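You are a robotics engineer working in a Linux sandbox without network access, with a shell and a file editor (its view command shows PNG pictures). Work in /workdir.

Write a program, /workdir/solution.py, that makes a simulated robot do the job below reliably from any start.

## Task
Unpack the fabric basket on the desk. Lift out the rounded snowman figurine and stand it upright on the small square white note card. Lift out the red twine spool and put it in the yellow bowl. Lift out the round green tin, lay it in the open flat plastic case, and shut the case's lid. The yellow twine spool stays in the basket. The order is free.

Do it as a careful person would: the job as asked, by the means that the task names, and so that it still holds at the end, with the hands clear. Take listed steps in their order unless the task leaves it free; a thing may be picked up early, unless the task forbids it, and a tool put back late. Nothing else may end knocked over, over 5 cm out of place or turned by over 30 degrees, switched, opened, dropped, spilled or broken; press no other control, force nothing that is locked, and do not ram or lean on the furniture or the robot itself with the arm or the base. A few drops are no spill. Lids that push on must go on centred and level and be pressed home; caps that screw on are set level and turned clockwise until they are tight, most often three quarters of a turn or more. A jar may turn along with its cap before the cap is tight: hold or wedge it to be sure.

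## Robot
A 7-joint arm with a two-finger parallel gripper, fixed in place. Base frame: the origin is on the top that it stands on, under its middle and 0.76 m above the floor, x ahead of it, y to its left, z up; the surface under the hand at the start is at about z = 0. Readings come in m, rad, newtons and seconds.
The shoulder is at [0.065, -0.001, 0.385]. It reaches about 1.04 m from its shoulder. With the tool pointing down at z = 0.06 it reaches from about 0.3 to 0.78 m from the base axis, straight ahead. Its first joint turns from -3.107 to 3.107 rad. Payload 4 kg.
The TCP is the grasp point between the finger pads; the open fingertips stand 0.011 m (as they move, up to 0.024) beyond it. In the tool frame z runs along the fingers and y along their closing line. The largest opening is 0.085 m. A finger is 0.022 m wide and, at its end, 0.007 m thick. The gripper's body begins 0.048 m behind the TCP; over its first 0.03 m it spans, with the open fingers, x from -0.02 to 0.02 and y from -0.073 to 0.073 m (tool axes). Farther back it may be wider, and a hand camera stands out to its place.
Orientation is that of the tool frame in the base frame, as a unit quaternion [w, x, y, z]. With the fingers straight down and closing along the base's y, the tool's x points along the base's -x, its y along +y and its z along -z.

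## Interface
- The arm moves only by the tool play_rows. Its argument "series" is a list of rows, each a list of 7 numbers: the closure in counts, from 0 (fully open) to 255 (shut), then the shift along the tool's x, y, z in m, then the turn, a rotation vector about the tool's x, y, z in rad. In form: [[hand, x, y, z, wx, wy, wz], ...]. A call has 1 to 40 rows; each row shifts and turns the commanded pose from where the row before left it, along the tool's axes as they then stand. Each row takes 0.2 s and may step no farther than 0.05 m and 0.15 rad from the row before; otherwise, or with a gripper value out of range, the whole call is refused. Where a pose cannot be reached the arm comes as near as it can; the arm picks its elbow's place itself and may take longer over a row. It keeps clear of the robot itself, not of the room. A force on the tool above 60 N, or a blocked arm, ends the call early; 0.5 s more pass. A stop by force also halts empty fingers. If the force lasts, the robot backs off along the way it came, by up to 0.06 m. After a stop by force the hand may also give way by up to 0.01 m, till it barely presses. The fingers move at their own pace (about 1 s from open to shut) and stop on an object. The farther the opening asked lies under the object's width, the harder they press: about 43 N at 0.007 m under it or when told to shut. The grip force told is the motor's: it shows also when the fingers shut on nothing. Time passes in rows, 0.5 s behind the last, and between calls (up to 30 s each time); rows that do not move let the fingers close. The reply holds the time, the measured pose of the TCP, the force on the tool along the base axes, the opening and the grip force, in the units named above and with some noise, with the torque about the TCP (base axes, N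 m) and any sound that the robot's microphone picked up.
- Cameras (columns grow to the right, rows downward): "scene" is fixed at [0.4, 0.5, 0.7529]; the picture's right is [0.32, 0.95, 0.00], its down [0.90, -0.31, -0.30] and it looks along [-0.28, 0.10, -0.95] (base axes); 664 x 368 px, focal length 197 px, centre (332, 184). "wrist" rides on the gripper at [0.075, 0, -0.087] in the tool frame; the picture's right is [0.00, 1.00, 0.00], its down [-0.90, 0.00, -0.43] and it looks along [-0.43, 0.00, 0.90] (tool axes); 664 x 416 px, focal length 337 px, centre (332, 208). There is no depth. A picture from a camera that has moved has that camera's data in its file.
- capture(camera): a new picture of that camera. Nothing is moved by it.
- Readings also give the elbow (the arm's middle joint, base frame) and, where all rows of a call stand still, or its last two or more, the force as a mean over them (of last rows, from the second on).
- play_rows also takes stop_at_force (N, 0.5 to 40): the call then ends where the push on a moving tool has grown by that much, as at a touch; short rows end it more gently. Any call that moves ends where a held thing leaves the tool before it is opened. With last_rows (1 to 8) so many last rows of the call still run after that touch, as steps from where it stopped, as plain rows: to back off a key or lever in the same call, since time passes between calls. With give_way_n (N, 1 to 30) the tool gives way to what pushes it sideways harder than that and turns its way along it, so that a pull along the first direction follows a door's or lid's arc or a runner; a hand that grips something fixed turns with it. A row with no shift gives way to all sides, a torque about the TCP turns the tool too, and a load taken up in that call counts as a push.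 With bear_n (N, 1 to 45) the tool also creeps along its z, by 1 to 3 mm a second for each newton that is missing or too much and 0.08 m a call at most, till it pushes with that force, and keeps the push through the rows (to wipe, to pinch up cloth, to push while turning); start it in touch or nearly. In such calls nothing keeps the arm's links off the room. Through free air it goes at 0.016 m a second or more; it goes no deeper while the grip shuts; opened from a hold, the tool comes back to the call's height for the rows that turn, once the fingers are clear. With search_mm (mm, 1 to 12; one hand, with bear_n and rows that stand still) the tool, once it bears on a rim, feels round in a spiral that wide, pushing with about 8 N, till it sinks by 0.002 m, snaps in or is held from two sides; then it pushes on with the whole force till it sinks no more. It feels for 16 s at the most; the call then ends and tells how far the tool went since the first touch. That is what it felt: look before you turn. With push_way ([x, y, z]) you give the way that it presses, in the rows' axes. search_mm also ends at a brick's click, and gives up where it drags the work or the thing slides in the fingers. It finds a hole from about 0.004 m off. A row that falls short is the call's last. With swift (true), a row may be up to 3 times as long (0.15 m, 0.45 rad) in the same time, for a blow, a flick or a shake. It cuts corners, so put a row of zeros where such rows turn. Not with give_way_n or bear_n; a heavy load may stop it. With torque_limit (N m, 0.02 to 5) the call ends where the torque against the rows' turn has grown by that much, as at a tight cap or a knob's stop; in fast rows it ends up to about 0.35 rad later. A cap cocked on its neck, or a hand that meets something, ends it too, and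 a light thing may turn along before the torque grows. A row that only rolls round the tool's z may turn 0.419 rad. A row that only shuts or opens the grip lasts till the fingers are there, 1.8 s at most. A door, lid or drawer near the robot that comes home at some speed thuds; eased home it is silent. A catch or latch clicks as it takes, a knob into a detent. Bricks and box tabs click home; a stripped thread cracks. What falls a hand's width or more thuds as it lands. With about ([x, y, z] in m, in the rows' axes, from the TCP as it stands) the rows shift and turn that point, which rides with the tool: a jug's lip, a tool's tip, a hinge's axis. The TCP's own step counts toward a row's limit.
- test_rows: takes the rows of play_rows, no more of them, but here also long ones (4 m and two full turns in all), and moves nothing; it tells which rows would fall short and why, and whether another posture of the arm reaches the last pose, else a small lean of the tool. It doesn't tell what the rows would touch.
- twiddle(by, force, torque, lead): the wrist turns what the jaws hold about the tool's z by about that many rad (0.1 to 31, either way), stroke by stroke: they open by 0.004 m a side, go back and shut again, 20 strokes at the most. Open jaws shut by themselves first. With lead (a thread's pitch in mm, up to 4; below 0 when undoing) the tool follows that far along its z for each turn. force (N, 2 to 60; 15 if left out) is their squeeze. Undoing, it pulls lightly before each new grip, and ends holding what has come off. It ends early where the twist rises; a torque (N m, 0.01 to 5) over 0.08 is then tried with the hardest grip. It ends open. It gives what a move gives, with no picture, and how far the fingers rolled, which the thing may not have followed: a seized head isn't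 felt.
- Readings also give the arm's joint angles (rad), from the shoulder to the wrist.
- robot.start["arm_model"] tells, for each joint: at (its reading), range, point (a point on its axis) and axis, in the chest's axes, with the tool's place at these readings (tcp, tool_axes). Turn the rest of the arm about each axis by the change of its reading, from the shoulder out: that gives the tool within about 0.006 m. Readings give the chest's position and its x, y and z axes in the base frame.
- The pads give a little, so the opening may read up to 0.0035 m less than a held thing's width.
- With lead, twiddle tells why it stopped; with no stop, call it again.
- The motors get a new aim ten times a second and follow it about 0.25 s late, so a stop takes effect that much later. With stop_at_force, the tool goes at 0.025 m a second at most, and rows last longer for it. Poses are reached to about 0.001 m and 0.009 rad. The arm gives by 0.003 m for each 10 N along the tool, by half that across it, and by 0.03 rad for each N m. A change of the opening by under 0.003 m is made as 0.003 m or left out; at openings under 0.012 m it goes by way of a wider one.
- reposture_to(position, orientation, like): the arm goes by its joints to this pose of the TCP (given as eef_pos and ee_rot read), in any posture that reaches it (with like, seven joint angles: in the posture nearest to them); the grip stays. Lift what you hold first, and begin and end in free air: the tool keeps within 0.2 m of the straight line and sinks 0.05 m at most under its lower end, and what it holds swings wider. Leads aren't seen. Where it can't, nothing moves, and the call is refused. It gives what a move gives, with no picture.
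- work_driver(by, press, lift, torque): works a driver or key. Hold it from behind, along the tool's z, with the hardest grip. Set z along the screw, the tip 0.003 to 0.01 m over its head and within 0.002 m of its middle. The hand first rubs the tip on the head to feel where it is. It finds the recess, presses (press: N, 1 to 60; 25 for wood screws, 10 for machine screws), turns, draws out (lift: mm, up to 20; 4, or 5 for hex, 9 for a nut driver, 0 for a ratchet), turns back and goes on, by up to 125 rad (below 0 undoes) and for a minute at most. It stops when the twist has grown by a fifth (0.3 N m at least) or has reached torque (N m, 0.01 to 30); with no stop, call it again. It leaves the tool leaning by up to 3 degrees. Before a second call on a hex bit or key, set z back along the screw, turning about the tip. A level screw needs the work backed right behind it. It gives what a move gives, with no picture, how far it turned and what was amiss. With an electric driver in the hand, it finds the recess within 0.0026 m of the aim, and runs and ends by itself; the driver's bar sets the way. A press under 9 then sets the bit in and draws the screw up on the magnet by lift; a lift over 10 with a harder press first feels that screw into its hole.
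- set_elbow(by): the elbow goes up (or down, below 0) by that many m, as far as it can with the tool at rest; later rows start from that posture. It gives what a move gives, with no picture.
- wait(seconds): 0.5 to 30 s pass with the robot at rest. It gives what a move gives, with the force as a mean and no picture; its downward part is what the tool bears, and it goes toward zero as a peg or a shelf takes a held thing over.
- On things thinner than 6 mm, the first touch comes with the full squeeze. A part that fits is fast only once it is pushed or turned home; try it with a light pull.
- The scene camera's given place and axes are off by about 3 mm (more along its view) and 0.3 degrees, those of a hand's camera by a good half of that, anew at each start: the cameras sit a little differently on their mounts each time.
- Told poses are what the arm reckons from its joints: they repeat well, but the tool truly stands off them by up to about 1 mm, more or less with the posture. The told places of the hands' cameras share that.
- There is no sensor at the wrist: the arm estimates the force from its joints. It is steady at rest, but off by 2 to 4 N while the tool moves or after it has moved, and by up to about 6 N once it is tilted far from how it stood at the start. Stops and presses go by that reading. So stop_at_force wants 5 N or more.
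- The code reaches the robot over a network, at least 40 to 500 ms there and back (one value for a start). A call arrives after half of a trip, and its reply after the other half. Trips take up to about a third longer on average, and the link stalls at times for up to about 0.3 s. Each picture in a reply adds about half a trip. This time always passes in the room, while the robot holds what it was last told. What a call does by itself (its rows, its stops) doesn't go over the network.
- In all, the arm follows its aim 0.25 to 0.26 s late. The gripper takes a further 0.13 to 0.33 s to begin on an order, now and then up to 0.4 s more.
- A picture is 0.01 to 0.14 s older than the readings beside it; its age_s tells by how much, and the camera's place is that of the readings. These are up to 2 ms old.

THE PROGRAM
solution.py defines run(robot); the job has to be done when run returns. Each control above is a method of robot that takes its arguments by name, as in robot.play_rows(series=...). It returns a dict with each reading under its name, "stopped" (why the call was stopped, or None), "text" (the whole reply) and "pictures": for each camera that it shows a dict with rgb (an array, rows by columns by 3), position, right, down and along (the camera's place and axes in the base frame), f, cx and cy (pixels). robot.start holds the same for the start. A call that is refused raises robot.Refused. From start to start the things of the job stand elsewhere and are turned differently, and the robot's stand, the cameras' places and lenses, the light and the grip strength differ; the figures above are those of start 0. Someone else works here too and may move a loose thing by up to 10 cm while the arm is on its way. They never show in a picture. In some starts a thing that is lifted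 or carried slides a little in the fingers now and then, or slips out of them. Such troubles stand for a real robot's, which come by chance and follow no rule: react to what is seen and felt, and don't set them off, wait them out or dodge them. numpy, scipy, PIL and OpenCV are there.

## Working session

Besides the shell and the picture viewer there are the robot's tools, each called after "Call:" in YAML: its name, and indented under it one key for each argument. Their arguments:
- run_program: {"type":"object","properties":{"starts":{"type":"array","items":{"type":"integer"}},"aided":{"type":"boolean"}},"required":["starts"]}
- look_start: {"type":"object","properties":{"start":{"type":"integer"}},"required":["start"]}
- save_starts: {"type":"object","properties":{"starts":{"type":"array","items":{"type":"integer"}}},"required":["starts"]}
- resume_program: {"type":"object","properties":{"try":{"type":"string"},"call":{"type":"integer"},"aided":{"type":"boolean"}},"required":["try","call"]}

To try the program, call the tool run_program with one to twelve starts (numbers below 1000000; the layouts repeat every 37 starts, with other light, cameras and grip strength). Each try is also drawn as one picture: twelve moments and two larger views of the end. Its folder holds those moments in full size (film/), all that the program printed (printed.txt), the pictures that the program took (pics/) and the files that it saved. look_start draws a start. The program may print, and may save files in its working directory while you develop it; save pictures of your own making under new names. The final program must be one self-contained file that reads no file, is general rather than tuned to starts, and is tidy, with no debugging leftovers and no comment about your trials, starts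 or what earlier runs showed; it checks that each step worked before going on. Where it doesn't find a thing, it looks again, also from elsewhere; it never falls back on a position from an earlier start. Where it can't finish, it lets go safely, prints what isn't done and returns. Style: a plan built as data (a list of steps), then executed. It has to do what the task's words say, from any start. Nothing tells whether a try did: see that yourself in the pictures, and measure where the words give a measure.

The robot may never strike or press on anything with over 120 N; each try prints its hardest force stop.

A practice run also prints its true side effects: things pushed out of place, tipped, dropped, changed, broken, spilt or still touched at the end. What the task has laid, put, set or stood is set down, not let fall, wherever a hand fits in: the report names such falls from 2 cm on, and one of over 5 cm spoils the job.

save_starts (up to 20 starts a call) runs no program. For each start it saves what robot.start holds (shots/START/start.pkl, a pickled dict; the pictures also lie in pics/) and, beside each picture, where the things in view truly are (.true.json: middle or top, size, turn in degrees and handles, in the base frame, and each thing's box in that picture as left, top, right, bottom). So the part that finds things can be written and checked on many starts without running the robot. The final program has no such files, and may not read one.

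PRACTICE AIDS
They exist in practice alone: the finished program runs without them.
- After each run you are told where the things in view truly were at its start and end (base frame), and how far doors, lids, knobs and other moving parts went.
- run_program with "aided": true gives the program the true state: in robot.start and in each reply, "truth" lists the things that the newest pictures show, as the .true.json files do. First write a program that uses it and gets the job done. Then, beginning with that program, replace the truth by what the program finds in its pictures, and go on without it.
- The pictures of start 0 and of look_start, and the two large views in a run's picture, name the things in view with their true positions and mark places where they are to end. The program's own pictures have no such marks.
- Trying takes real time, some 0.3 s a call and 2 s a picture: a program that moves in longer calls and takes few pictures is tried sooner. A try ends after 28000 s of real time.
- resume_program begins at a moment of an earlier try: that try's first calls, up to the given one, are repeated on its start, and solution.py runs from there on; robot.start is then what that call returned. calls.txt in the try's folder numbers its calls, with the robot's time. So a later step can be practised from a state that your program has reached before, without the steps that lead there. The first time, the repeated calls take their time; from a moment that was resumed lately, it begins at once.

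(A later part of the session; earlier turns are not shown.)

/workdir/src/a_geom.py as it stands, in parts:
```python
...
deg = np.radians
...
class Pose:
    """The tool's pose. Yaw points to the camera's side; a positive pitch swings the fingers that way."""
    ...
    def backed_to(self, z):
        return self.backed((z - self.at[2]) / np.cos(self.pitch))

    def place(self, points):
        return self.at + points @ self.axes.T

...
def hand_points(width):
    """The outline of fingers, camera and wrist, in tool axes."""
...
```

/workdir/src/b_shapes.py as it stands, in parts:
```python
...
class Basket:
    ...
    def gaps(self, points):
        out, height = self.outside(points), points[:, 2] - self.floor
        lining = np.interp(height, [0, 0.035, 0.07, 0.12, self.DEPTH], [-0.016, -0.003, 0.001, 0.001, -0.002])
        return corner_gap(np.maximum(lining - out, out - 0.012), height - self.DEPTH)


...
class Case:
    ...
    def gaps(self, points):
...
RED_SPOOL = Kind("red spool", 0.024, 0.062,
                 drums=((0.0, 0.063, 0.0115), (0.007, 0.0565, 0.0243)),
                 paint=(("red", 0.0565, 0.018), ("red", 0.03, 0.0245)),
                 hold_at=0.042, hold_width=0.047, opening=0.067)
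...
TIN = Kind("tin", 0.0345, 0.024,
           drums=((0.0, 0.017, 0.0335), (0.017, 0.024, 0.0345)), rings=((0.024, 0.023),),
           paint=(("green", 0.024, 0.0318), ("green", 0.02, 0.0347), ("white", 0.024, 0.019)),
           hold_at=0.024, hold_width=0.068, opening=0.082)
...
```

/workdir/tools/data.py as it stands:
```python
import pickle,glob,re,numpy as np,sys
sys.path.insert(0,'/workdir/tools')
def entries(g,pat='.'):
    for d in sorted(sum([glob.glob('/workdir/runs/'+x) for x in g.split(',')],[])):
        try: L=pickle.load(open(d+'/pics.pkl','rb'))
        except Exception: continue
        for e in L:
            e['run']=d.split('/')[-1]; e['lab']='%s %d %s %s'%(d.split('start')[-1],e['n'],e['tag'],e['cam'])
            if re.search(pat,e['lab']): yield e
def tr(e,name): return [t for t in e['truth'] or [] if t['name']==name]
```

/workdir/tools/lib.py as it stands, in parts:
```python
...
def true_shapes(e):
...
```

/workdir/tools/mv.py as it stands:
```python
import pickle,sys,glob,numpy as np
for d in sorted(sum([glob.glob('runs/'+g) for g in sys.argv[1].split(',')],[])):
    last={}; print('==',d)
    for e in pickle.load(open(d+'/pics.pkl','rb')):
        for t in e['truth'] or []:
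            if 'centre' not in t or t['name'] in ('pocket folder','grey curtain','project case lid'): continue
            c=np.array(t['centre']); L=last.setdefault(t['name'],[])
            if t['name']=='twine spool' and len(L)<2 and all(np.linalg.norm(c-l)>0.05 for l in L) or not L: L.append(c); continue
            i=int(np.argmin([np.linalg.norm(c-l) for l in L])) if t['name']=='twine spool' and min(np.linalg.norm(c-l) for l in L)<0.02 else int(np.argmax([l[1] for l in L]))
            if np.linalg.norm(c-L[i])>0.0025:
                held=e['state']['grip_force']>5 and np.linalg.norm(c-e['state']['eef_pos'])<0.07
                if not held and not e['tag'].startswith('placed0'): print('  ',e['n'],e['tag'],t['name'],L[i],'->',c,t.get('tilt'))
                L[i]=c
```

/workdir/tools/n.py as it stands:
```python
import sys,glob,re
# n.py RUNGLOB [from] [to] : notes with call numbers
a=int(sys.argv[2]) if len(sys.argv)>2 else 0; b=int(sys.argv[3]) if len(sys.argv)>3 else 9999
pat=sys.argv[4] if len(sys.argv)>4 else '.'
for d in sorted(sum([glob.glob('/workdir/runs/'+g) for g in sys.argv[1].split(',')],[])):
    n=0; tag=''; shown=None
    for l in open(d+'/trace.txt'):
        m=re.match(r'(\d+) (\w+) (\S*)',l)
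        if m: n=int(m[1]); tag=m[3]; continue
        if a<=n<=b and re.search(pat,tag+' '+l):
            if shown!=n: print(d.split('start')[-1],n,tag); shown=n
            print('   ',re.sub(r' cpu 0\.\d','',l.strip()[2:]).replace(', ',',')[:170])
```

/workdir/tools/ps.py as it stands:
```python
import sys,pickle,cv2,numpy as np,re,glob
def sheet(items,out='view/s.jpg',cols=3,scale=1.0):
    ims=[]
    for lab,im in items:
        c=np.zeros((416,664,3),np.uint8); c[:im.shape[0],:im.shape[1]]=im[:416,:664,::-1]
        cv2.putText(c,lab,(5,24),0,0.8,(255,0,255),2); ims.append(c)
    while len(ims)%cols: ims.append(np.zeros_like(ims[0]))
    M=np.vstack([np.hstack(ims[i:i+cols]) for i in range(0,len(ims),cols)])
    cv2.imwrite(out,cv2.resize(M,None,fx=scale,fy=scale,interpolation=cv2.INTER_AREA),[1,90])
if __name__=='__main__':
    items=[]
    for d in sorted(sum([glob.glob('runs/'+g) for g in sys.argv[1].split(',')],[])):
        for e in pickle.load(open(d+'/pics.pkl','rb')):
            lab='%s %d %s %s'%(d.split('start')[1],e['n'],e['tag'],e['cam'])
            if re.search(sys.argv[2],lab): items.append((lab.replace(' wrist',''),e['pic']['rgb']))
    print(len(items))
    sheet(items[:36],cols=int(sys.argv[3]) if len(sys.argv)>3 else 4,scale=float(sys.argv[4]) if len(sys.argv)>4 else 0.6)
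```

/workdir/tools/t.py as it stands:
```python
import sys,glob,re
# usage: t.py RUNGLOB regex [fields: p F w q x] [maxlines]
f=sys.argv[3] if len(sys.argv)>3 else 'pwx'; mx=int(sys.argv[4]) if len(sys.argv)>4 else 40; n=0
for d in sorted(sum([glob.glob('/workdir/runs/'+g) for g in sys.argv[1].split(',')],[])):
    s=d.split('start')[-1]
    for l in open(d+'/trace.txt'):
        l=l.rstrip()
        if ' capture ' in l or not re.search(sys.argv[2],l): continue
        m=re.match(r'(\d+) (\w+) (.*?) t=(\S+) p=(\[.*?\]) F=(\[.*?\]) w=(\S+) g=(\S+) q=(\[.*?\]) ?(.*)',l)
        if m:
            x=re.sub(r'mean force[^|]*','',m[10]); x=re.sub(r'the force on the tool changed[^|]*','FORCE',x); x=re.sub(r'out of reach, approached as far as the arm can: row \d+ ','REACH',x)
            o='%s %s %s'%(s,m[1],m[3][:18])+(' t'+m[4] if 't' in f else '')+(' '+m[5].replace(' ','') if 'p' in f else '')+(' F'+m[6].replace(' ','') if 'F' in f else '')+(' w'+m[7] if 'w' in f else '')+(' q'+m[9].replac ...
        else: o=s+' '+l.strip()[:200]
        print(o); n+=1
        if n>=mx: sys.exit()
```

Call:
run_program:
  starts: [74,80,82,84,86,91]
  aided: true

```text
start 74: the program ran to its end; ended at 391 s after 156 calls; force stops 0; side effects: none; picture: runs/013_start74/film.png
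truly, at the start (base frame, m): snowman figurine middle [0.389, 0.134, 0.109], turned 135.0 degrees; note card middle [0.569, 0.138, 0.0], turned 170.0 degrees; twine spool middle [0.325, 0.205, 0.068], turned 135.0 degrees; glazed bowl middle [0.546, 0.259, 0.026], turned -44.0 degrees; ring tin middle [0.269, 0.141, 0.049], turned 135.0 degrees; project case top [0.179, 0.422, 0.003], turned 45.0 degrees; project case lid middle [0.114, 0.487, 0.163], turned to 80.0 degrees (shut 0.0, open 88.0); fabric basket middle [0.325, 0.141, 0.113], turned 135.0 degrees; plush panda middle [0.489, 0.695, 0.395]; grey curtain middle [0.041, 0.513, 0.672], its own corners [[-0.183, 0.315, 0.041], [0.237, 0.723, 0.037], [0.192, 0.699, 1.305], [-0.144, 0.363, 1.305]], 3% lying open; tab box middle [0.421, 0.35, 0.028], turned 55.0 degrees; project case middle [0.179, 0.422, 0.025], turned 45.0 degrees; paper pad middle [0.158, 0.401, 0.01], turned 51.0 degrees; pocket folder middle [0.311, 0.149, 0.028], turned 52.0 degrees; pocket folder middle [0.315, 0.159, 0.022], turned 48.0 degrees; pearl pack middle [0.26, 0.503, 0.009], turned 45.0 degrees
truly, at the end (base frame, m): snowman figurine middle [0.568, 0.138, 0.073], turned 140.0 degrees; note card middle [0.569, 0.138, 0.0], turned 170.0 degrees; twine spool middle [0.545, 0.259, 0.038], turned 133.0 degrees; glazed bowl middle [0.546, 0.259, 0.026], turned -44.0 degrees; ring tin middle [0.185, 0.411, 0.028], turned 113.0 degrees; project case top [0.179, 0.422, 0.003], turned 45.0 degrees; project case lid middle [0.18, 0.421, 0.053], turned to -0.0 degrees (shut 0.0, open 88.0); project case middle [0.179, 0.422, 0.025], turned 45.0 degrees; paper pad middle [0.158, 0.401, 0.01], turned 51.0 degrees; fabric basket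 middle [0.326, 0.141, 0.113], turned 135.0 degrees; pearl pack middle [0.26, 0.504, 0.009], turned 45.0 degrees; tab box middle [0.421, 0.35, 0.028], turned 55.0 degrees; pocket folder middle [0.315, 0.159, 0.022], turned 48.0 degrees; pocket folder middle [0.312, 0.149, 0.028], turned 52.0 degrees; grey curtain middle [0.041, 0.513, 0.672], its own corners [[-0.183, 0.315, 0.041], [0.237, 0.723, 0.037], [0.192, 0.699, 1.305], [-0.144, 0.363, 1.305]], 3% lying open; pocket folder middle [0.329, 0.173, 0.01], turned 50.0 degrees
truly, parts that move: project case lid turns from 0 (shut) to 88 (open) degrees: 80 at the start, -0 to 80 on the way, -0 at the end; floor lamp neck turns from -100 (shut) to 0 (open) degrees: -0 at the start, -0 to -0 on the way, -0 at the end; floor lamp power button slides from 0 (shut) to 2 (open) mm: -0 at the start, -0 to -0 on the way, -0 at the end
call 54 trouble: the red spool has moved
call 65 trouble: the hand met something on its way
call 76 trouble: the hand met something on its way
call 87 trouble: the hand met something on its way
call 156 the job is done

start 80: the program ran to its end; ended at 439 s after 188 calls; force stops 0; side effects: none; picture: runs/013_start80/film.png
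truly, at the start (base frame, m): snowman figurine middle [0.424, 0.24, 0.109], turned 135.0 degrees; note card middle [0.605, 0.244, 0.0], turned 170.0 degrees; twine spool middle [0.361, 0.311, 0.068], turned 135.0 degrees; glazed bowl middle [0.573, 0.389, 0.026], turned 135.0 degrees; ring tin middle [0.304, 0.247, 0.049], turned 135.0 degrees; project case top [0.221, 0.554, 0.003], turned -134.0 degrees; project case lid middle [0.287, 0.491, 0.163], turned to 80.0 degrees (shut 0.0, open 88.0); fabric basket middle [0.361, 0.247, 0.113], turned 135.0 degrees
truly, at the end (base frame, m): snowman figurine middle [0.424, 0.242, 0.109], turned 134.0 degrees; note card middle [0.605, 0.244, 0.0], turned 170.0 degrees; twine spool middle [0.361, 0.314, 0.068], turned 134.0 degrees; glazed bowl middle [0.573, 0.389, 0.026], turned 135.0 degrees; ring tin middle [0.304, 0.251, 0.049], turned 134.0 degrees; project case top [0.221, 0.554, 0.003], turned -134.0 degrees; project case lid middle [0.287, 0.491, 0.163], turned to 80.0 degrees (shut 0.0, open 88.0); fabric basket middle [0.361, 0.25, 0.113], turned 134.0 degrees; twine spool middle [0.36, 0.179, 0.068], turned 134.0 degrees; pocket folder middle [0.347, 0.257, 0.028], turned 52.0 degrees; pocket folder middle [0.351, 0.267, 0.022], turned 48.0 degrees; pocket folder middle [0.368, 0.27, 0.016], turned 44.0 degrees; pocket folder middle [0.364, 0.28, 0.01], turned 50.0 degrees; pocket folder middle [0.368, 0.29, 0.004], turned 42.0 degrees; tab box middle [0.456, 0.456, 0.028], turned 55.0 degrees; pearl pack middle [0.141, 0.471, 0.009], turned -134.0 degrees
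truly, parts that move: project case lid turns from 0 (shut) to 88 (open) degrees: 80 at the start, 80 to 80 on the way, 80 at the end; floor lamp neck turns from -100 (shut) to 0 (open) degrees: -0 at the start, -0 to -0 on the way, -0 at the end
call 25 trouble: the snowman is not where it was seen
call 33 trouble: the snowman is not where it was seen
call 41 trouble: the snowman is not where it was seen
call 49 trouble: the snowman is not where it was seen
call 57 trouble: the snowman is not where it was seen
call 65 trouble: the snowman is not where it was seen
call 76 trouble: the hand met something on its way
call 87 trouble: the hand met something on its way
call 98 trouble: the hand met something on its way
call 109 trouble: the hand met something on its way
call 120 trouble: the hand met something on its way
call 131 trouble: the hand met something on its way
call 140 trouble: the hand met something on its way
call 149 trouble: the hand met something on its way
call 158 trouble: the hand met something on its way
call 167 trouble: the hand met something on its way
call 176 trouble: the hand met something on its way
call 185 trouble: the hand met something on its way
call 188 not done: stand the snowman on the note card; put the red spool in the bowl; lay the tin in the case; swing the case's lid down; press the lid home

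start 82: the program ran to its end; ended at 304 s after 114 calls; force stops 0; side effects: none; picture: runs/013_start82/film.png
truly, at the start (base frame, m): snowman figurine middle [0.495, 0.17, 0.109], turned 135.0 degrees; note card middle [0.675, 0.173, 0.0], turned 170.0 degrees; twine spool middle [0.431, 0.24, 0.068], turned 135.0 degrees; glazed bowl middle [0.643, 0.318, 0.026], turned 135.0 degrees; ring tin middle [0.375, 0.177, 0.049], turned 135.0 degrees; project case top [0.328, 0.527, 0.003], turned -136.0 degrees; project case lid middle [0.393, 0.462, 0.163], turned to 80.0 degrees (shut 0.0, open 88.0); grey curtain middle [0.147, 0.549, 0.672], its own corners [[-0.077, 0.35, 0.041], [0.343, 0.759, 0.037], [0.298, 0.735, 1.305], [-0.038, 0.399, 1.305]], 3% lying open; grey curtain middle [-0.216, 0.194, 0.674], its own corners [[-0.434, 0.06, 0.045], [-0.074, 0.396, 0.038], [-0.072, 0.362, 1.304], [-0.387, 0.047, 1.305]], 3% lying open
truly, at the end (base frame, m): ring tin middle [0.321, 0.534, 0.028], turned -117.0 degrees; project case top [0.328, 0.528, 0.003], turned -136.0 degrees; project case lid middle [0.327, 0.529, 0.053], turned to -0.0 degrees (shut 0.0, open 88.0); project case middle [0.328, 0.528, 0.025], turned -136.0 degrees; grey curtain middle [0.147, 0.549, 0.672], its own corners [[-0.077, 0.349, 0.041], [0.343, 0.759, 0.037], [0.298, 0.735, 1.305], [-0.038, 0.399, 1.305]], 3% lying open; paper pad middle [0.35, 0.549, 0.01], turned -130.0 degrees; pearl pack middle [0.246, 0.447, 0.009], turned -136.0 degrees
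truly, parts that move: project case lid turns from 0 (shut) to 88 (open) degrees: 80 at the start, -0 to 80 on the way, -0 at the end; floor lamp neck turns from -100 (shut) to 0 (open) degrees: -0 at the start, -0 to -0 on the way, -0 at the end
call 108 trouble: the hand met something on its way
call 114 the job is done

start 84: the program ran to its end; ended at 275 s after 114 calls; force stops 0; side effects: none; picture: runs/013_start84/film.png
truly, at the start (base frame, m): snowman figurine middle [0.495, 0.17, 0.109], turned 135.0 degrees; note card middle [0.675, 0.173, 0.0], turned 170.0 degrees; twine spool middle [0.431, 0.24, 0.068], turned 135.0 degrees; glazed bowl middle [0.653, 0.308, 0.026], turned 48.0 degrees; ring tin middle [0.375, 0.177, 0.049], turned 135.0 degrees; project case top [0.285, 0.457, 0.003], turned 45.0 degrees; project case lid middle [0.22, 0.523, 0.163], turned to 80.0 degrees (shut 0.0, open 88.0); grey curtain middle [0.147, 0.549, 0.672], its own corners [[-0.077, 0.35, 0.041], [0.343, 0.759, 0.037], [0.298, 0.735, 1.305], [-0.038, 0.399, 1.305]], 3% lying open; eraser middle [0.064, 0.29, 0.005], turned 165.0 degrees; grey curtain middle [-0.216, 0.194, 0.674], its own corners [[-0.434, 0.06, 0.045], [-0.074, 0.396, 0.038], [-0.072, 0.362, 1.304], [-0.387, 0.047, 1.305]], 3% lying open
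truly, at the end (base frame, m): snowman figurine middle [0.674, 0.174, 0.073], turned 136.0 degrees; note card middle [0.675, 0.173, 0.0], turned 170.0 degrees; twine spool middle [0.65, 0.306, 0.038], turned 115.0 degrees; glazed bowl middle [0.653, 0.308, 0.026], turned 48.0 degrees; ring tin middle [0.298, 0.448, 0.028], turned 105.0 degrees; project case top [0.285, 0.458, 0.003], turned 45.0 degrees; project case lid middle [0.286, 0.457, 0.053], turned to -0.0 degrees (shut 0.0, open 88.0); project case middle [0.285, 0.458, 0.025], turned 45.0 degrees; paper pad middle [0.264, 0.436, 0.01], turned 51.0 degrees; fabric basket middle [0.432, 0.177, 0.113], turned 135.0 degrees; pearl pack middle [0.366, 0.539, 0.009], turned 45.0 degrees; tab box middle [0.527, 0.385, 0.028], turned 55.0 degrees; pocket folder middle [0.421, 0.194, 0.022], turned 48.0 degrees; pocket folder middle [0.417, 0.184, 0.028], turned 52.0 degrees; grey curtain middle [0.147, 0.549, 0.672], its own corners [[-0.077, 0.35, 0.041], [0.343, 0.759, 0.037], [0.298, 0.735, 1.305], [-0.038, 0.399, 1.305]], 3% lying open; pocket folder middle [0.435, 0.209, 0.01], turned 50.0 degrees
truly, parts that move: project case lid turns from 0 (shut) to 88 (open) degrees: 80 at the start, -0 to 80 on the way, -0 at the end; floor lamp neck turns from -100 (shut) to 0 (open) degrees: -0 at the start, -0 to -0 on the way, -0 at the end
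call 114 the job is done

start 86: the program ran to its end; ended at 267 s after 112 calls; force stops 0; side effects: none; picture: runs/013_start86/film.png
truly, at the start (base frame, m): snowman figurine middle [0.354, 0.17, 0.109], turned 135.0 degrees; note card middle [0.534, 0.173, 0.0], turned 170.0 degrees; twine spool middle [0.29, 0.24, 0.068], turned 135.0 degrees; glazed bowl middle [0.502, 0.318, 0.026], turned 135.0 degrees; ring tin middle [0.233, 0.177, 0.049], turned 135.0 degrees; project case top [0.144, 0.457, 0.003], turned 45.0 degrees; project case lid middle [0.078, 0.523, 0.163], turned to 80.0 degrees (shut 0.0, open 88.0); fabric basket middle [0.29, 0.177, 0.113], turned 135.0 degrees; twine spool middle [0.29, 0.106, 0.068], turned 135.0 degrees
truly, at the end (base frame, m): snowman figurine middle [0.54, 0.172, 0.073], turned 135.0 degrees; note card middle [0.534, 0.173, 0.0], turned 170.0 degrees; twine spool middle [0.5, 0.319, 0.038], turned 136.0 degrees; glazed bowl middle [0.502, 0.318, 0.026], turned 135.0 degrees; ring tin middle [0.155, 0.447, 0.028], turned 85.0 degrees; project case top [0.144, 0.458, 0.003], turned 45.0 degrees; project case lid middle [0.144, 0.457, 0.053], turned to -0.0 degrees (shut 0.0, open 88.0); project case middle [0.144, 0.458, 0.025], turned 45.0 degrees; paper pad middle [0.122, 0.436, 0.01], turned 51.0 degrees; fabric basket middle [0.29, 0.177, 0.113], turned 135.0 degrees; pearl pack middle [0.225, 0.539, 0.009], turned 45.0 degrees; tab box middle [0.385, 0.385, 0.028], turned 55.0 degrees; pocket folder middle [0.279, 0.194, 0.022], turned 48.0 degrees; pocket folder middle [0.276, 0.184, 0.028], turned 52.0 degrees; grey curtain middle [0.006, 0.549, 0.672], its own corners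 [[-0.219, 0.35, 0.041], [0.202, 0.759, 0.037], [0.156, 0.735, 1.305], [-0.18, 0.399, 1.305]], 3% lying open; pocket folder middle [0.293, 0.209, 0.01], turned 50.0 degrees
truly, parts that move: project case lid turns from 0 (shut) to 88 (open) degrees: 80 at the start, -0 to 80 on the way, -0 at the end; floor lamp neck turns from -100 (shut) to 0 (open) degrees: -0 at the start, -0 to -0 on the way, -0 at the end
call 112 the job is done

start 91: the program ran to its end; ended at 265 s after 107 calls; force stops 0; side effects: none; picture: runs/013_start91/film.png
truly, at the start (base frame, m): snowman figurine middle [0.318, 0.205, 0.109], turned 135.0 degrees; note card middle [0.499, 0.209, 0.0], turned 170.0 degrees; twine spool middle [0.255, 0.276, 0.068], turned 135.0 degrees; glazed bowl middle [0.467, 0.354, 0.026], turned 135.0 degrees; ring tin middle [0.198, 0.212, 0.049], turned 135.0 degrees; project case top [0.108, 0.493, 0.003], turned 45.0 degrees; project case lid middle [0.043, 0.558, 0.163], turned to 80.0 degrees (shut 0.0, open 88.0); fabric basket middle [0.255, 0.212, 0.113], turned 135.0 degrees; tab box middle [0.35, 0.421, 0.028], turned 55.0 degrees; twine spool middle [0.255, 0.141, 0.068], turned 135.0 degrees; pocket folder middle [0.24, 0.219, 0.028], turned 52.0 degrees; pocket folder middle [0.244, 0.23, 0.022], turned 48.0 degrees; pocket folder middle [0.262, 0.233, 0.016], turned 44.0 degrees; pocket folder middle [0.258, 0.244, 0.01], turned 50.0 degrees; pocket folder middle [0.262, 0.255, 0.004], turned 42.0 degrees
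truly, at the end (base frame, m): snowman figurine middle [0.497, 0.21, 0.073], turned 115.0 degrees; note card middle [0.498, 0.209, 0.0], turned 170.0 degrees; twine spool middle [0.466, 0.354, 0.038], turned -165.0 degrees; glazed bowl middle [0.467, 0.354, 0.026], turned 135.0 degrees; ring tin middle [0.116, 0.484, 0.028], turned 104.0 degrees; project case top [0.108, 0.493, 0.003], turned 45.0 degrees; project case lid middle [0.109, 0.492, 0.053], turned to -0.0 degrees (shut 0.0, open 88.0); project case middle [0.108, 0.493, 0.025], turned 45.0 degrees; paper pad middle [0.087, 0.472, 0.01], turned 51.0 degrees; fabric basket middle [0.255, 0.212, 0.113], turned 135.0 degrees; pearl pack middle [0.19, 0.574, 0.009], turned 45.0 degrees; tab box middle [0.35, 0.421, 0.028], turned 55.0 degrees; pocket folder middle [0.244, 0.23, 0.022], turned 48.0 degrees; pocket folder middle [0.24, 0.219, 0.028], turned 52.0 degrees; grey curtain middle [-0.029, 0.584, 0.672], its own corners [[-0.254, 0.385, 0.041], [0.166, 0.794, 0.037], [0.121, 0.77, 1.305], [-0.215, 0.434, 1.305]], 3% lying open; pocket folder middle [0.258, 0.244, 0.01], turned 50.0 degrees
truly, parts that move: project case lid turns from 0 (shut) to 88 (open) degrees: 80 at the start, -0 to 80 on the way, -0 at the end
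call 107 the job is done
```

```bash
cd /workdir; python3 tools/n.py 013_start80 0 26 | cut -c1-110; grep -h rss runs/013_*/trace.txt
```

```text
80 0 
    search 0.45 basket [0.3602,0.2496,0.1876] yaw 133.7 cpu 1.5
80 2 survey_basket/locate:basket
    search 0.54 basket [0.3589,0.2496,0.1953] yaw 134.6
    note basket [0.3589,0.2496,0.1953] yaw 134.6
80 8 survey_basket
    search 0.55 tin [0.305,0.2496,0.0363]
    search 0.60 red spool [0.3614,0.3131,0.0363]
    search 0.58 yellow spool [0.3613,0.1791,0.0363]
    search 0.43 snowman [0.4247,0.2423,0.0363]
    refine 0.56 tin [0.3054,0.25,0.0416]
    refine 0.58 red spool [0.3614,0.3124,0.0404]
    refine 0.50 yellow spool [0.3611,0.1795,0.0384]
    refine 0.41 snowman [0.4247,0.2423,0.0386]
    refine 0.58 tin [0.3054,0.2496,0.0416]
    refine 0.58 tin [0.3054,0.2452,0.0416]
    refine 0.61 red spool [0.361,0.3124,0.0404]
    refine 0.60 red spool [0.361,0.3083,0.0404]
    refine 0.59 yellow spool [0.3611,0.1795,0.0384]
    refine 0.60 yellow spool [0.3607,0.1746,0.0384]
    refine 0.43 snowman [0.4247,0.2423,0.0386]
    refine 0.44 snowman [0.4244,0.2381,0.0386]
    refine 0.56 tin [0.3054,0.2478,0.0416]
    refine 0.59 red spool [0.361,0.3105,0.0395]
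    refine 0.52 yellow spool [0.3607,0.1776,0.0408]
    refine 0.42 snowman [0.4247,0.24,0.0377]
    refine 0.51 basket [0.3596,0.2489,0.1992] yaw 134.8
    note basket [0.3596,0.2489,0.1992] yaw 134.8
    refine 0.56 tin [0.3054,0.2474,0.0402]
    note tin [0.3054,0.2474,0.0402]
    refine 0.59 red spool [0.361,0.3105,0.0402]
    note red spool [0.361,0.3105,0.0402]
    refine 0.52 yellow spool [0.3611,0.1776,0.0402]
    note yellow spool [0.3611,0.1776,0.0402]
    refine 0.41 snowman [0.4244,0.2402,0.0402]
    note snowman [0.4244,0.2402,0.0402]
80 9 survey_basket
    search 0.17 case [0.3361,0.2764,0.0] yaw 46.0 cpu 3.0
80 11 locate:case
    search 0.22 case [0.5821,0.4646,0.0] yaw 136.8
80 13 locate:case
    search 0.34 case [0.2203,0.5536,0.0] yaw 135.9
80 15 locate:case
    search 0.44 case [0.2203,0.5558,0.0] yaw 136.5
    refine 0.41 case [0.2203,0.556,0.0] yaw 136.2 lid 80.2
    note case [0.2203,0.556,0.0] yaw 136.2 lid 80.2
    search 0.54 bowl [0.5703,0.3901,0.0]
80 17 locate:bowl
    search 0.67 bowl [0.5712,0.3897,0.0]
    note bowl [0.5712,0.3897,0.0]
    search 0.43 note card [0.6061,0.2442,0.0] yaw 79.6 cpu 4.6
80 19 locate:card
    search 0.70 note card [0.6054,0.2435,0.0] yaw 79.6
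    note note card [0.6054,0.2435,0.0] yaw 79.6
80 21 find_thing:snowman
    refine 0.52 basket [0.3588,0.2482,0.1992] yaw 134.8
    note basket [0.3588,0.2482,0.1992] yaw 134.8
    search 0.57 tin [0.3052,0.2472,0.0402]
    search 0.60 red spool [0.361,0.3097,0.0402]
    search 0.58 yellow spool [0.3612,0.177,0.0402]
    search 0.42 snowman [0.4244,0.2397,0.0402]
    note tin [0.3052,0.2472,0.0402]
    note red spool [0.361,0.3097,0.0402]
    note yellow spool [0.3612,0.177,0.0402]
    note snowman [0.4244,0.2397,0.0402]
80 22 pick:snowman
    plan_grasp [0.424,0.24,0.15] yaw 3 pitch 12 roll -0.54 cpu 2.0
80 25 pick:snowman
    refine 0.24 snowman [0.4248,0.2399,0.0402]
    search 0.24 snowman [0.4249,0.2402,0.0402]
    PRINT trouble: the snowman is not where it was seen
    # rss 273 cpu total 52
    # rss 280 cpu total 91
    # rss 256 cpu total 34
    # rss 257 cpu total 36
    # rss 264 cpu total 35
    # rss 267 cpu total 32
```

```bash
cd /workdir && python3 tools/ps.py 013_start80 '^80 (2|4|6|8|21|25) ' 3 0.7
```

```text
6
```

View /workdir/view/s.jpg

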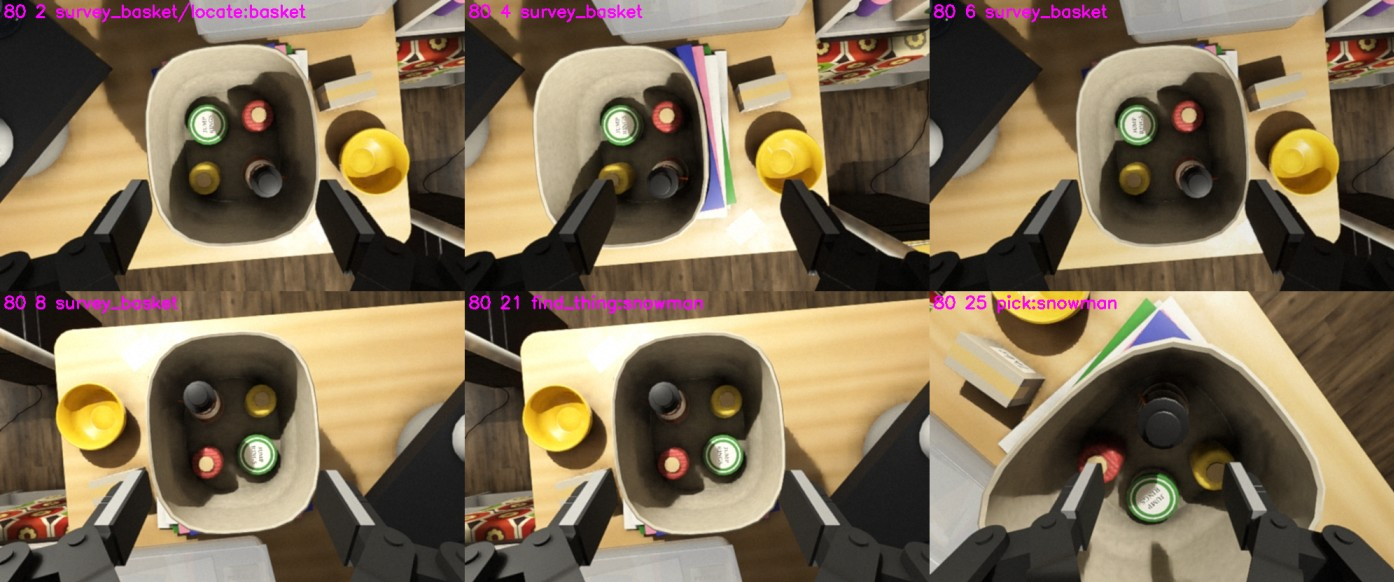

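```bash
cd /workdir && python3 tools/t.py 013_start80 '^(7[0-7]|13[5-9]|14[01]) |plan_grasp.*(0.361|0.305)' pFwx 16; echo; python3 tools/t.py 013_start74 '^(6[0-6]|8[67]|9[0-9]) |plan_grasp|PRINT' pFwx 40;  python3 tools/mv.py 013_start74,013_start80,013_start86| cut -c1-120; python3 tools/t.py 013_start82 '^(10[3-9]|11[0-4]) ' pFqx 12
```

```text
80 70 pick:spool [0.3391,0.2716,0.359] F[0.6,-0.7,-1.3] w0.0672 
80 71 pick:spool [0.3588,0.291,0.3502] F[-1.3,-1.6,1.0] w0.0672 
80 72 pick:spool [0.3597,0.2986,0.2438] F[0.6,-0.9,-0.5] w0.0672 
80 74 pick:spool [0.3604,0.3065,0.1317] F[0.5,-0.9,0.7] w0.0672 
80 76 pick:spool [0.362,0.309,0.1079] F[0.4,-0.3,-0.3] w0.0672 stopped in row 2: FORCE
80 77 recover [0.3598,0.2997,0.2445] F[-0.1,-0.6,-1.2] w0.0672 
80 # plan_grasp [0.361, 0.31, 0.082] yaw -99 pitch -4 roll -2.54 cpu 3.3
80 136 pick:tin [0.3404,0.2732,0.3594] F[-1.3,-1.2,-0.7] w0.0825 
80 137 pick:tin [0.2874,0.2421,0.3502] F[0.0,-1.5,-0.4] w0.0825 
80 138 pick:tin [0.2932,0.2447,0.2443] F[0.6,-0.8,0.1] w0.0825 
80 140 pick:tin [0.3005,0.246,0.1607] F[0.4,-0.6,1.3] w0.0825 stopped in row 3: FORCE
80 141 recover [0.2929,0.2447,0.2444] F[0.3,-1.0,-0.3] w0.0825 
80 # plan_grasp [0.305, 0.249, 0.064] yaw 18 pitch 4 roll -0.49 cpu 2.1

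74 # plan_grasp [0.389, 0.133, 0.15] yaw 6 pitch 12 roll -0.29 cpu 2.0
74 # plan_grasp [0.326, 0.204, 0.082] yaw -105 pitch -8 roll -2.50 cpu 2.9
74 # PRINT trouble: the red spool has moved
74 # plan_grasp [0.373, 0.155, 0.082] yaw -135 pitch 0 roll -2.82 cpu 3.1
74 60 pick:spool [0.3732,0.1554,0.3502] F[-2.1,0.7,1.0] w0.0672 
74 61 pick:spool [0.3727,0.1553,0.244] F[0.1,-0.7,0.0] w0.0672 
74 63 pick:spool [0.3722,0.154,0.1327] F[-1.3,0.0,1.3] w0.0672 
74 65 pick:spool [0.3726,0.1554,0.1119] F[-2.3,1.5,1.9] w0.0672 stopped in row 2: FORCE
74 # PRINT trouble: the hand met something on its way
74 66 recover [0.3742,0.155,0.243] F[-1.5,0.2,-0.4] w0.0672 
74 # plan_grasp [0.373, 0.155, 0.082] yaw -135 pitch 0 roll -2.82 cpu 2.4
74 # PRINT trouble: the hand met something on its way
74 # plan_grasp [0.373, 0.155, 0.082] yaw -135 pitch 0 roll -2.82 cpu 3.1
74 87 pick:spool [0.3727,0.1551,0.1119] F[-0.5,-2.2,2.8] w0.0672 stopped in row 2: FORCE
74 # PRINT trouble: the hand met something on its way
74 90 find_thing:spool [0.3094,0.1675,0.3589] F[1.4,-1.6,-0.3] w0.0672 
74 92 pick:spool [0.3094,0.1674,0.3588] F[1.3,-1.6,-0.3] w0.0672 
74 # plan_grasp [0.373, 0.156, 0.082] yaw -123 pitch -4 roll -2.62 cpu 2.9
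74 93 pick:spool [0.3642,0.1406,0.3499] F[-3.3,0.1,0.2] w0.0672 
74 94 pick:spool [0.3663,0.1468,0.2436] F[1.2,-1.4,0.5] w0.0672 
74 96 pick:spool [0.3701,0.1528,0.1323] F[-0.7,-1.3,2.8] w0.0672 
74 98 pick:spool [0.3726,0.1553,0.0827] F[-1.7,0.3,0.4] w0.0672 
74 99 pick:spool [0.3727,0.1554,0.0831] F[-1.4,0.1,0.6] w0.0467 
74 # plan_grasp [0.27, 0.14, 0.064] yaw 6 pitch -8 roll -0.49 cpu 1.5
74 # PRINT the job is done
== runs/013_start74
   46 check:snowman: snowman figurine [0.569 0.137 0.128] -> [0.568 0.138 0.073] 0
   54 pick:spool twine spool [0.325 0.205 0.068] -> [0.373 0.157 0.068] 0
   115 check:spool:bo twine spool [0.544 0.26  0.105] -> [0.545 0.259 0.038] 0
   141 check:tin:case ring tin [0.186 0.412 0.094] -> [0.185 0.411 0.028] 0
== runs/013_start80
   171 find_thing:tin ring tin [0.304 0.247 0.049] -> [0.304 0.25  0.049] 0
   171 find_thing:tin fabric basket [0.361 0.247 0.113] -> [0.361 0.25  0.113] 0
== runs/013_start86
   43 check:snowman: snowman figurine [0.534 0.173 0.145] -> [0.54  0.172 0.073] 0
   69 check:spool:bo twine spool [0.5   0.319 0.114] -> [0.5   0.319 0.038] 0
   99 check:tin:case ring tin [0.155 0.448 0.104] -> [0.155 0.447 0.028] 0
82 103  [0.2692,0.5898,0.0981] F[-1.1,-1.1,1.3] q[1.1,1.0,-0.0,1.2,-0.2,0.8,-1.9] 
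82 104  [0.2759,0.5807,0.0987] F[-0.9,0.1,1.1] q[1.1,1.0,-0.0,1.2,-0.2,0.8,-1.8] 
82 105  [0.2757,0.5818,0.0872] F[0.4,-1.1,4.4] q[1.1,1.0,-0.0,1.2,-0.2,0.8,-1.8] stopped in row 11: FORCE
82 106  [0.2752,0.581,0.0957] F[0.1,-1.3,1.4] q[1.1,1.0,-0.0,1.2,-0.2,0.8,-1.8] 
82 107  [0.2756,0.5821,0.0798] F[-3.1,-7.1,19.2] q[1.1,1.1,-0.0,1.2,-0.2,0.8,-1.8] heard: click
82 108  [0.2764,0.5809,0.0882] F[-0.5,-0.9,0.7] q[1.1,1.0,-0.0,1.2,-0.2,0.8,-1.8] 
82 109 recover [0.2739,0.5804,0.3491] F[-1.2,0.1,0.4] q[1.1,0.8,0.0,0.9,-0.1,1.4,-1.9] 
82 110  [0.2764,0.5827,0.0985] F[-1.9,-0.9,2.3] q[1.1,1.0,-0.0,1.2,-0.2,0.8,-1.8] 
82 111  [0.275,0.5823,0.0802] F[-1.3,-2.6,2.4] q[1.1,1.1,-0.1,1.2,-0.2,0.8,-1.8] stopped in row 13: FORCE
82 112  [0.2755,0.5812,0.0969] F[-0.9,-0.3,-0.4] q[1.1,1.0,-0.0,1.2,-0.2,0.8,-1.8] 
82 113  [0.2762,0.581,0.35] F[-0.2,-0.7,0.6] q[1.1,0.8,0.0,0.9,-0.1,1.4,-1.9] 
82 114  [0.2759,0.5813,0.35] F[-0.1,-1.1,1.1] q[1.1,0.8,0.0,0.9,-0.1,1.4,-1.9] 
```

```bash
cd /workdir && grep -hE '^(65|76|87) ' runs/013_start74/trace.txt | sed 's/.*q=//' | cut -c1-220; grep -hE '^(76|87|140) ' runs/013_start80/trace.txt | sed 's/.*q=//' | cut -c1-220; grep -E '^ *(65|66) ' runs/013_start74/calls.txt | cut -c1-300; cat > tools/c1.py <<'E'
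exec(open('/workdir/tools/lib.py').read())
def show(run,n,at,yaw,pitch,kind,zs):
    e=[e for e in entries(run) if e['n']==n][0]; S=true_shapes(e)
    g=Pose(np.array(at),deg(yaw),deg(pitch)); H=hand_points(kind.opening)
    for z in zs:
        p=g.backed_to(z); P=p.place(H); o=[]
        for k,s in S.items():
            if k in('note card','case','bowl'): continue
            gp=s.gaps(P); i=gp.argmin()
            if gp[i]<0.015: o.append('%s %.4f @%s'%(k,gp[i],H[i].round(3)))
        print(run,z,' | '.join(o))
show('013_start74',59,[.3726,.1554,.082],-135,0,RED_SPOOL,[.12,.111,.1,.082])
show('013_start80',21,[.361,.31,.082],-99,-4,RED_SPOOL,[.12,.108,.1,.082])
show('013_start80',21,[.305,.2475,.064],18,4,TIN,[.17,.16,.15,.13,.11,.064])
E
python3 tools/c1.py; python3 tools/ps.py 013_start74,013_start80 '^(74 (64|97)|80 (75|139)) ' 2 0.8
```

```text
[0.5, 0.6, 0.1, 2.2, -0.2, 0.3, -2.7] stopped in row 2: the force on the tool changed by as much as was asked; the commanded pose now lies on the ro
[0.5, 0.6, 0.1, 2.2, -0.1, 0.3, -2.7] stopped in row 2: the force on the tool changed by as much as was asked; the commanded pose now lies on the ro
[0.5, 0.6, 0.1, 2.2, -0.1, 0.3, -2.7] stopped in row 2: the force on the tool changed by as much as was asked; the commanded pose now lies on the ro
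[0.8, 0.7, 0.1, 2.0, -0.3, 0.4, -2.2] stopped in row 2: the force on the tool changed by as much as was asked; the commanded pose now lies on the ro
[0.8, 0.7, 0.1, 2.0, -0.3, 0.4, -2.2] stopped in row 2: the force on the tool changed by as much as was asked; the commanded pose now lies on the ro
[0.7, 0.5, -0.2, 2.2, 0.4, 0.4, -0.9] stopped in row 3: the force on the tool changed by as much as was asked; the commanded pose now lies on the ro
65 168.0 s play_rows
66 170.7 s play_rows
4Traceback (most recent call last):
  File "/workdir/tools/c1.py", line 12, in <module>
    show('013_start74',59,[.3726,.1554,.082],-135,0,RED_SPOOL,[.12,.111,.1,.082])
    ~~~~^^^^^^^^^^^^^^^^^^^^^^^^^^^^^^^^^^^^^^^^^^^^^^^^^^^^^^^^^^^^^^^^^^^^^^^^^
  File "/workdir/tools/c1.py", line 3, in show
    e=[e for e in entries(run) if e['n']==n][0]; S=true_shapes(e)
      ~~~~~~~~~~~~~~~~~~~~~~~~~~~~~~~~~~~~~~^^^
IndexError: list index out of range
```

View /workdir/view/s.jpg

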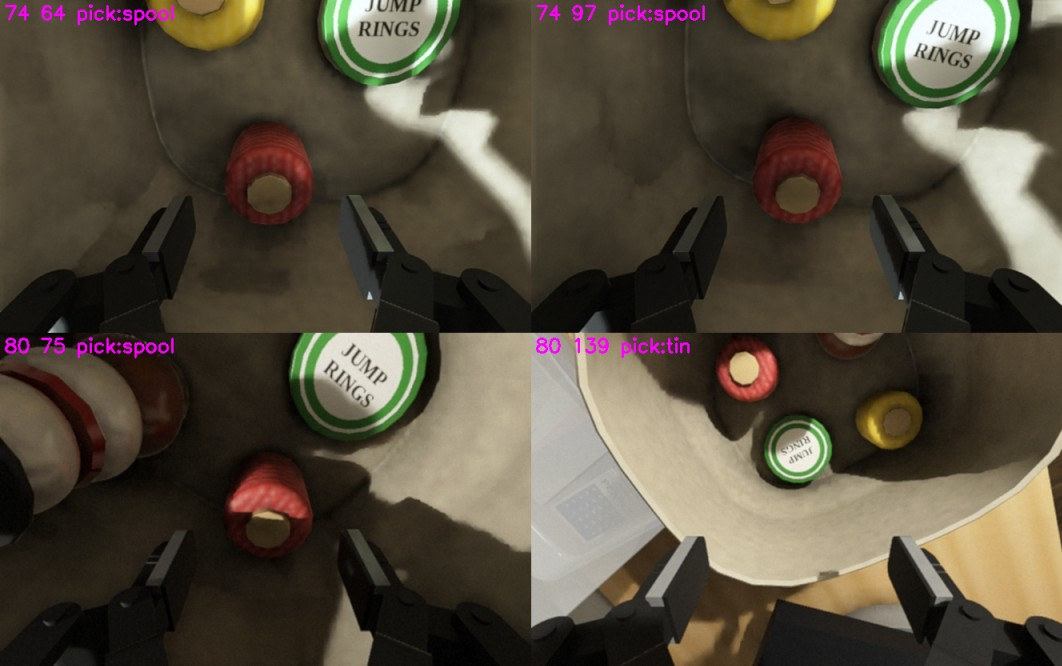

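```bash
cd /workdir && sed -i "s/show('013_start74',59/show('013_start74',58/; s/if e\['n'\]==n\]/if e['n']>=n-1]/" tools/c1.py && cat >> tools/c1.py <<'E'
show('013_start74',58,[.3726,.1554,.082],-123,-4,RED_SPOOL,[.12,.111,.1,.082])
show('013_start80',21,[.361,.31,.082],-105,-8,RED_SPOOL,[.12,.108,.1,.082])
show('013_start80',21,[.305,.2475,.064],6,-8,TIN,[.17,.15,.13,.11,.064])
E
python3 tools/c1.py | cut -c5-200
```

```text
start74 0.12 basket 0.0137 @[-0.014 -0.067 -0.074] | red spool 0.0107 @[-0.011  0.034  0.017]
start74 0.111 basket 0.0134 @[-0.014 -0.067 -0.082] | red spool 0.0100 @[-0.011  0.034  0.017]
start74 0.1 basket 0.0117 @[-0.04  0.   -0.1 ] | red spool 0.0100 @[-0.011  0.034  0.002]
start74 0.082 basket 0.0121 @[-0.04  0.   -0.1 ] | red spool 0.0100 @[-0.011  0.034 -0.013]
start80 0.12 snowman 0.0098 @[ 0.014 -0.066 -0.058] | basket 0.0067 @[-0.014 -0.067 -0.074] | red spool 0.0114 @[-0.011  0.034  0.017]
start80 0.108 snowman 0.0093 @[ 0.014 -0.067 -0.074] | basket 0.0066 @[-0.014 -0.067 -0.082] | red spool 0.0105 @[-0.011  0.034  0.01 ]
start80 0.1 snowman 0.0093 @[ 0.014 -0.067 -0.082] | basket 0.0067 @[-0.014 -0.067 -0.082] | red spool 0.0105 @[-0.011  0.034  0.002]
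start80 0.082 snowman 0.0102 @[ 0.015 -0.06  -0.087] | basket 0.0066 @[-0.014 -0.064 -0.034] | red spool 0.0106 @[-0.011  0.034 -0.013]
start80 0.17 basket 0.0058 @[-0.014 -0.069 -0.033]
start80 0.16 basket 0.0001 @[-0.014 -0.069 -0.033]
start80 0.15 basket -0.0020 @[-0.014 -0.072 -0.039]
start80 0.13 basket -0.0008 @[-0.014 -0.07  -0.063]
start80 0.11 basket 0.0003 @[-0.014 -0.068 -0.087]
start80 0.064 snowman 0.0034 @[ 0.1    0.016 -0.104] | tin 0.0073 @[-0.011  0.041  0.012] | basket 0.0027 @[-0.014 -0.072 -0.039] | yellow spool 0.0014 @[ 0.014  0.069 -0.033]
start74 0.12 basket 0.0124 @[-0.014 -0.067 -0.074] | red spool 0.0109 @[-0.011  0.034  0.017]
start74 0.111 basket 0.0120 @[-0.014 -0.067 -0.082] | red spool 0.0101 @[-0.011  0.034  0.017]
start74 0.1 basket 0.0125 @[-0.014 -0.067 -0.082] | red spool 0.0100 @[-0.011  0.034  0.002]
start74 0.082 basket 0.0133 @[-0.014 -0.067 -0.082] | red spool 0.0100 @[-0.011  0.034 -0.013]
start80 0.12 snowman -0.0022 @[ 0.014 -0.066 -0.058] | basket 0.0108 @[-0.014  0.067 -0.074] | red spool 0.0114 @[-0.011  0.034  0.017]
start80 0.108 snowman -0.0019 @[ 0.014 -0.066 -0.066] | basket 0.0105 @[-0.014  0.067 -0.082] | red spool 0.0102 @[-0.011  0.034  0.01 ]
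start80 0.1 snowman -0.0021 @[ 0.014 -0.067 -0.074] | basket 0.0105 @[-0.014  0.067 -0.082] | red spool 0.0101 @[-0.011  0.034  0.002]
start80 0.082 snowman -0.0010 @[ 0.014 -0.067 -0.082] | basket 0.0101 @[-0.014  0.064 -0.034] | red spool 0.0102 @[-0.011  0.034 -0.013]
start80 0.17 
start80 0.15 basket 0.0140 @[-0.014  0.072 -0.039]
start80 0.13 snowman 0.0140 @[ 0.088  0.016 -0.078] | basket 0.0134 @[-0.014  0.072 -0.039]
start80 0.11 snowman -0.0060 @[ 0.088  0.016 -0.078] | basket 0.0122 @[-0.014  0.072 -0.039]
start80 0.064 snowman -0.0244 @[ 0.1    0.016 -0.104] | tin 0.0074 @[0.011 0.041 0.012] | basket 0.0069 @[-0.014  0.072 -0.039] | red spool 0.0140 @[ 0.02  -0.056 -0.033] | yellow spool 0.0060 @[ 
```

```bash
cd /workdir && cat > solution.py <<'E'
import numpy as np
def run(robot):
    c=int(round((0.085-0.067)/0.085*255))
    def go(rows,**k):
        r=robot.play_rows(series=rows,**k)
        print(r['eef_pos'],r['wrist_force'],r['moment'],np.round(r['joint angles'],2).tolist(),(r['stopped'] or '')[:25]); return r
    for i in range(8): go([[c,0,0,0.005,0,0,0],[c,0,0,0,0,0,0],[c,0,0,0,0,0,0]])
    for name,rows,f in (('2x20',[[c,0,0,0.02,0,0,0]]*2,7),('8x5',[[c,0,0,0.005,0,0,0]]*8,7),('2x20 f9',[[c,0,0,0.02,0,0,0]]*2,9)):
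        z=robot.play_rows(series=[[c,0,0,0,0,0,0]])['eef_pos'][2]
        robot.play_rows(series=[[c,0,0,-(0.16-z)/3,0,0,0]]*3); robot.play_rows(series=[[c,0,0,0.0275,0,0,0]],stop_at_force=7)
        print(name,end=' '); go(rows,stop_at_force=f)
E
```

```text
(no output)
```

Call:
resume_program:
  try: "013_start74"
  call: 64

```text
start 74: the program ran to its end; ended at 194 s after 20 calls; force stops 0; side effects: basket is still touched; picture: runs/014_start74/film.png
truly, at the start (base frame, m): snowman figurine middle [0.389, 0.134, 0.109], turned 135.0 degrees; note card middle [0.569, 0.138, 0.0], turned 170.0 degrees; twine spool middle [0.325, 0.205, 0.068], turned 135.0 degrees; glazed bowl middle [0.546, 0.259, 0.026], turned -44.0 degrees; ring tin middle [0.269, 0.141, 0.049], turned 135.0 degrees; project case top [0.179, 0.422, 0.003], turned 45.0 degrees; project case lid middle [0.114, 0.487, 0.163], turned to 80.0 degrees (shut 0.0, open 88.0); fabric basket middle [0.325, 0.141, 0.113], turned 135.0 degrees; plush panda middle [0.489, 0.695, 0.395]; grey curtain middle [0.041, 0.513, 0.672], its own corners [[-0.183, 0.315, 0.041], [0.237, 0.723, 0.037], [0.192, 0.699, 1.305], [-0.144, 0.363, 1.305]], 3% lying open; tab box middle [0.421, 0.35, 0.028], turned 55.0 degrees; project case middle [0.179, 0.422, 0.025], turned 45.0 degrees; paper pad middle [0.158, 0.401, 0.01], turned 51.0 degrees; pocket folder middle [0.311, 0.149, 0.028], turned 52.0 degrees; pocket folder middle [0.315, 0.159, 0.022], turned 48.0 degrees; pearl pack middle [0.26, 0.503, 0.009], turned 45.0 degrees
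truly, at the end (base frame, m): snowman figurine middle [0.568, 0.138, 0.073], turned 140.0 degrees; note card middle [0.569, 0.138, 0.0], turned 170.0 degrees; twine spool middle [0.373, 0.156, 0.068], turned 134.0 degrees; glazed bowl middle [0.546, 0.259, 0.026], turned -44.0 degrees; ring tin middle [0.27, 0.141, 0.049], turned 135.0 degrees; project case top [0.179, 0.422, 0.003], turned 45.0 degrees; project case lid middle [0.114, 0.487, 0.163], turned to 80.0 degrees (shut 0.0, open 88.0); fabric basket middle [0.326, 0.14, 0.113], turned 135.0 degrees; pocket folder middle [0.333, 0.162, 0.016], turned 44.0 degrees; pocket folder middle [0.312, 0.148, 0.028], turned 52.0 degrees; pocket folder middle [0.316, 0.159, 0.022], turned 48.0 degrees; twine spool middle [0.326, 0.07, 0.068], turned 135.0 degrees; pocket folder middle [0.329, 0.173, 0.01], turned 50.0 degrees; pocket folder middle [0.333, 0.184, 0.004], turned 42.0 degrees; tab box middle [0.421, 0.35, 0.028], turned 55.0 degrees; paper pad middle [0.158, 0.401, 0.01], turned 51.0 degrees
truly, parts that move: project case lid turns from 0 (shut) to 88 (open) degrees: 80 at the start, 80 to 80 on the way, 80 at the end; floor lamp neck turns from -100 (shut) to 0 (open) degrees: -0 at the start, -0 to -0 on the way, -0 at the end
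[0.3727, 0.1548, 0.1275] [0.2, -1.3, 1.8] [0.17, 0.15, 0.0] [0.52, 0.6, 0.09, 2.18, -0.15, 0.36, -2.66] 
[0.3729, 0.1549, 0.1233] [-0.4, -1.7, 1.3] [0.09, 0.03, 0.0] [0.52, 0.61, 0.08, 2.18, -0.15, 0.35, -2.66] 
[0.3722, 0.1549, 0.117] [-0.1, -0.3, 1.6] [-0.12, -0.12, -0.1] [0.51, 0.63, 0.08, 2.19, -0.16, 0.33, -2.66] 
[0.3726, 0.1551, 0.1128] [-0.3, -0.8, 1.9] [-0.09, -0.12, -0.15] [0.51, 0.64, 0.08, 2.19, -0.16, 0.31, -2.65] 
[0.3742, 0.156, 0.1109] [-1.5, -2.8, 8.3] [0.53, -0.46, 0.0] [0.51, 0.64, 0.08, 2.2, -0.17, 0.28, -2.66] 
[0.3756, 0.1567, 0.1101] [-2.9, 0.0, 16.7] [0.66, -0.93, -0.11] [0.5, 0.65, 0.07, 2.21, -0.17, 0.26, -2.65] 
[0.3773, 0.1578, 0.1091] [-3.5, 0.0, 24.5] [1.0, -1.06, -0.08] [0.49, 0.65, 0.05, 2.22, -0.18, 0.23, -2.64] 
[0.3792, 0.1592, 0.108] [-1.5, 0.1, 32.7] [1.24, -1.04, -0.04] [0.48, 0.65, 0.04, 2.22, -0.18, 0.21, -2.63] 
2x20 [0.3737, 0.1555, 0.1115] [-1.4, -0.5, 2.0] [0.13, -0.25, -0.12] [0.51, 0.64, 0.07, 2.2, -0.15, 0.29, -2.67] stopped in row 1: the for
8x5 [0.3735, 0.1553, 0.1118] [-1.4, -0.5, 1.5] [0.15, -0.19, -0.16] [0.52, 0.64, 0.09, 2.19, -0.18, 0.3, -2.64] stopped in row 6: the for
2x20 f9 [0.373, 0.155, 0.1115] [-0.2, 1.0, 1.9] [-0.01, -0.02, -0.18] [0.53, 0.64, 0.1, 2.2, -0.21, 0.3, -2.61] stopped in row 2: the for
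```

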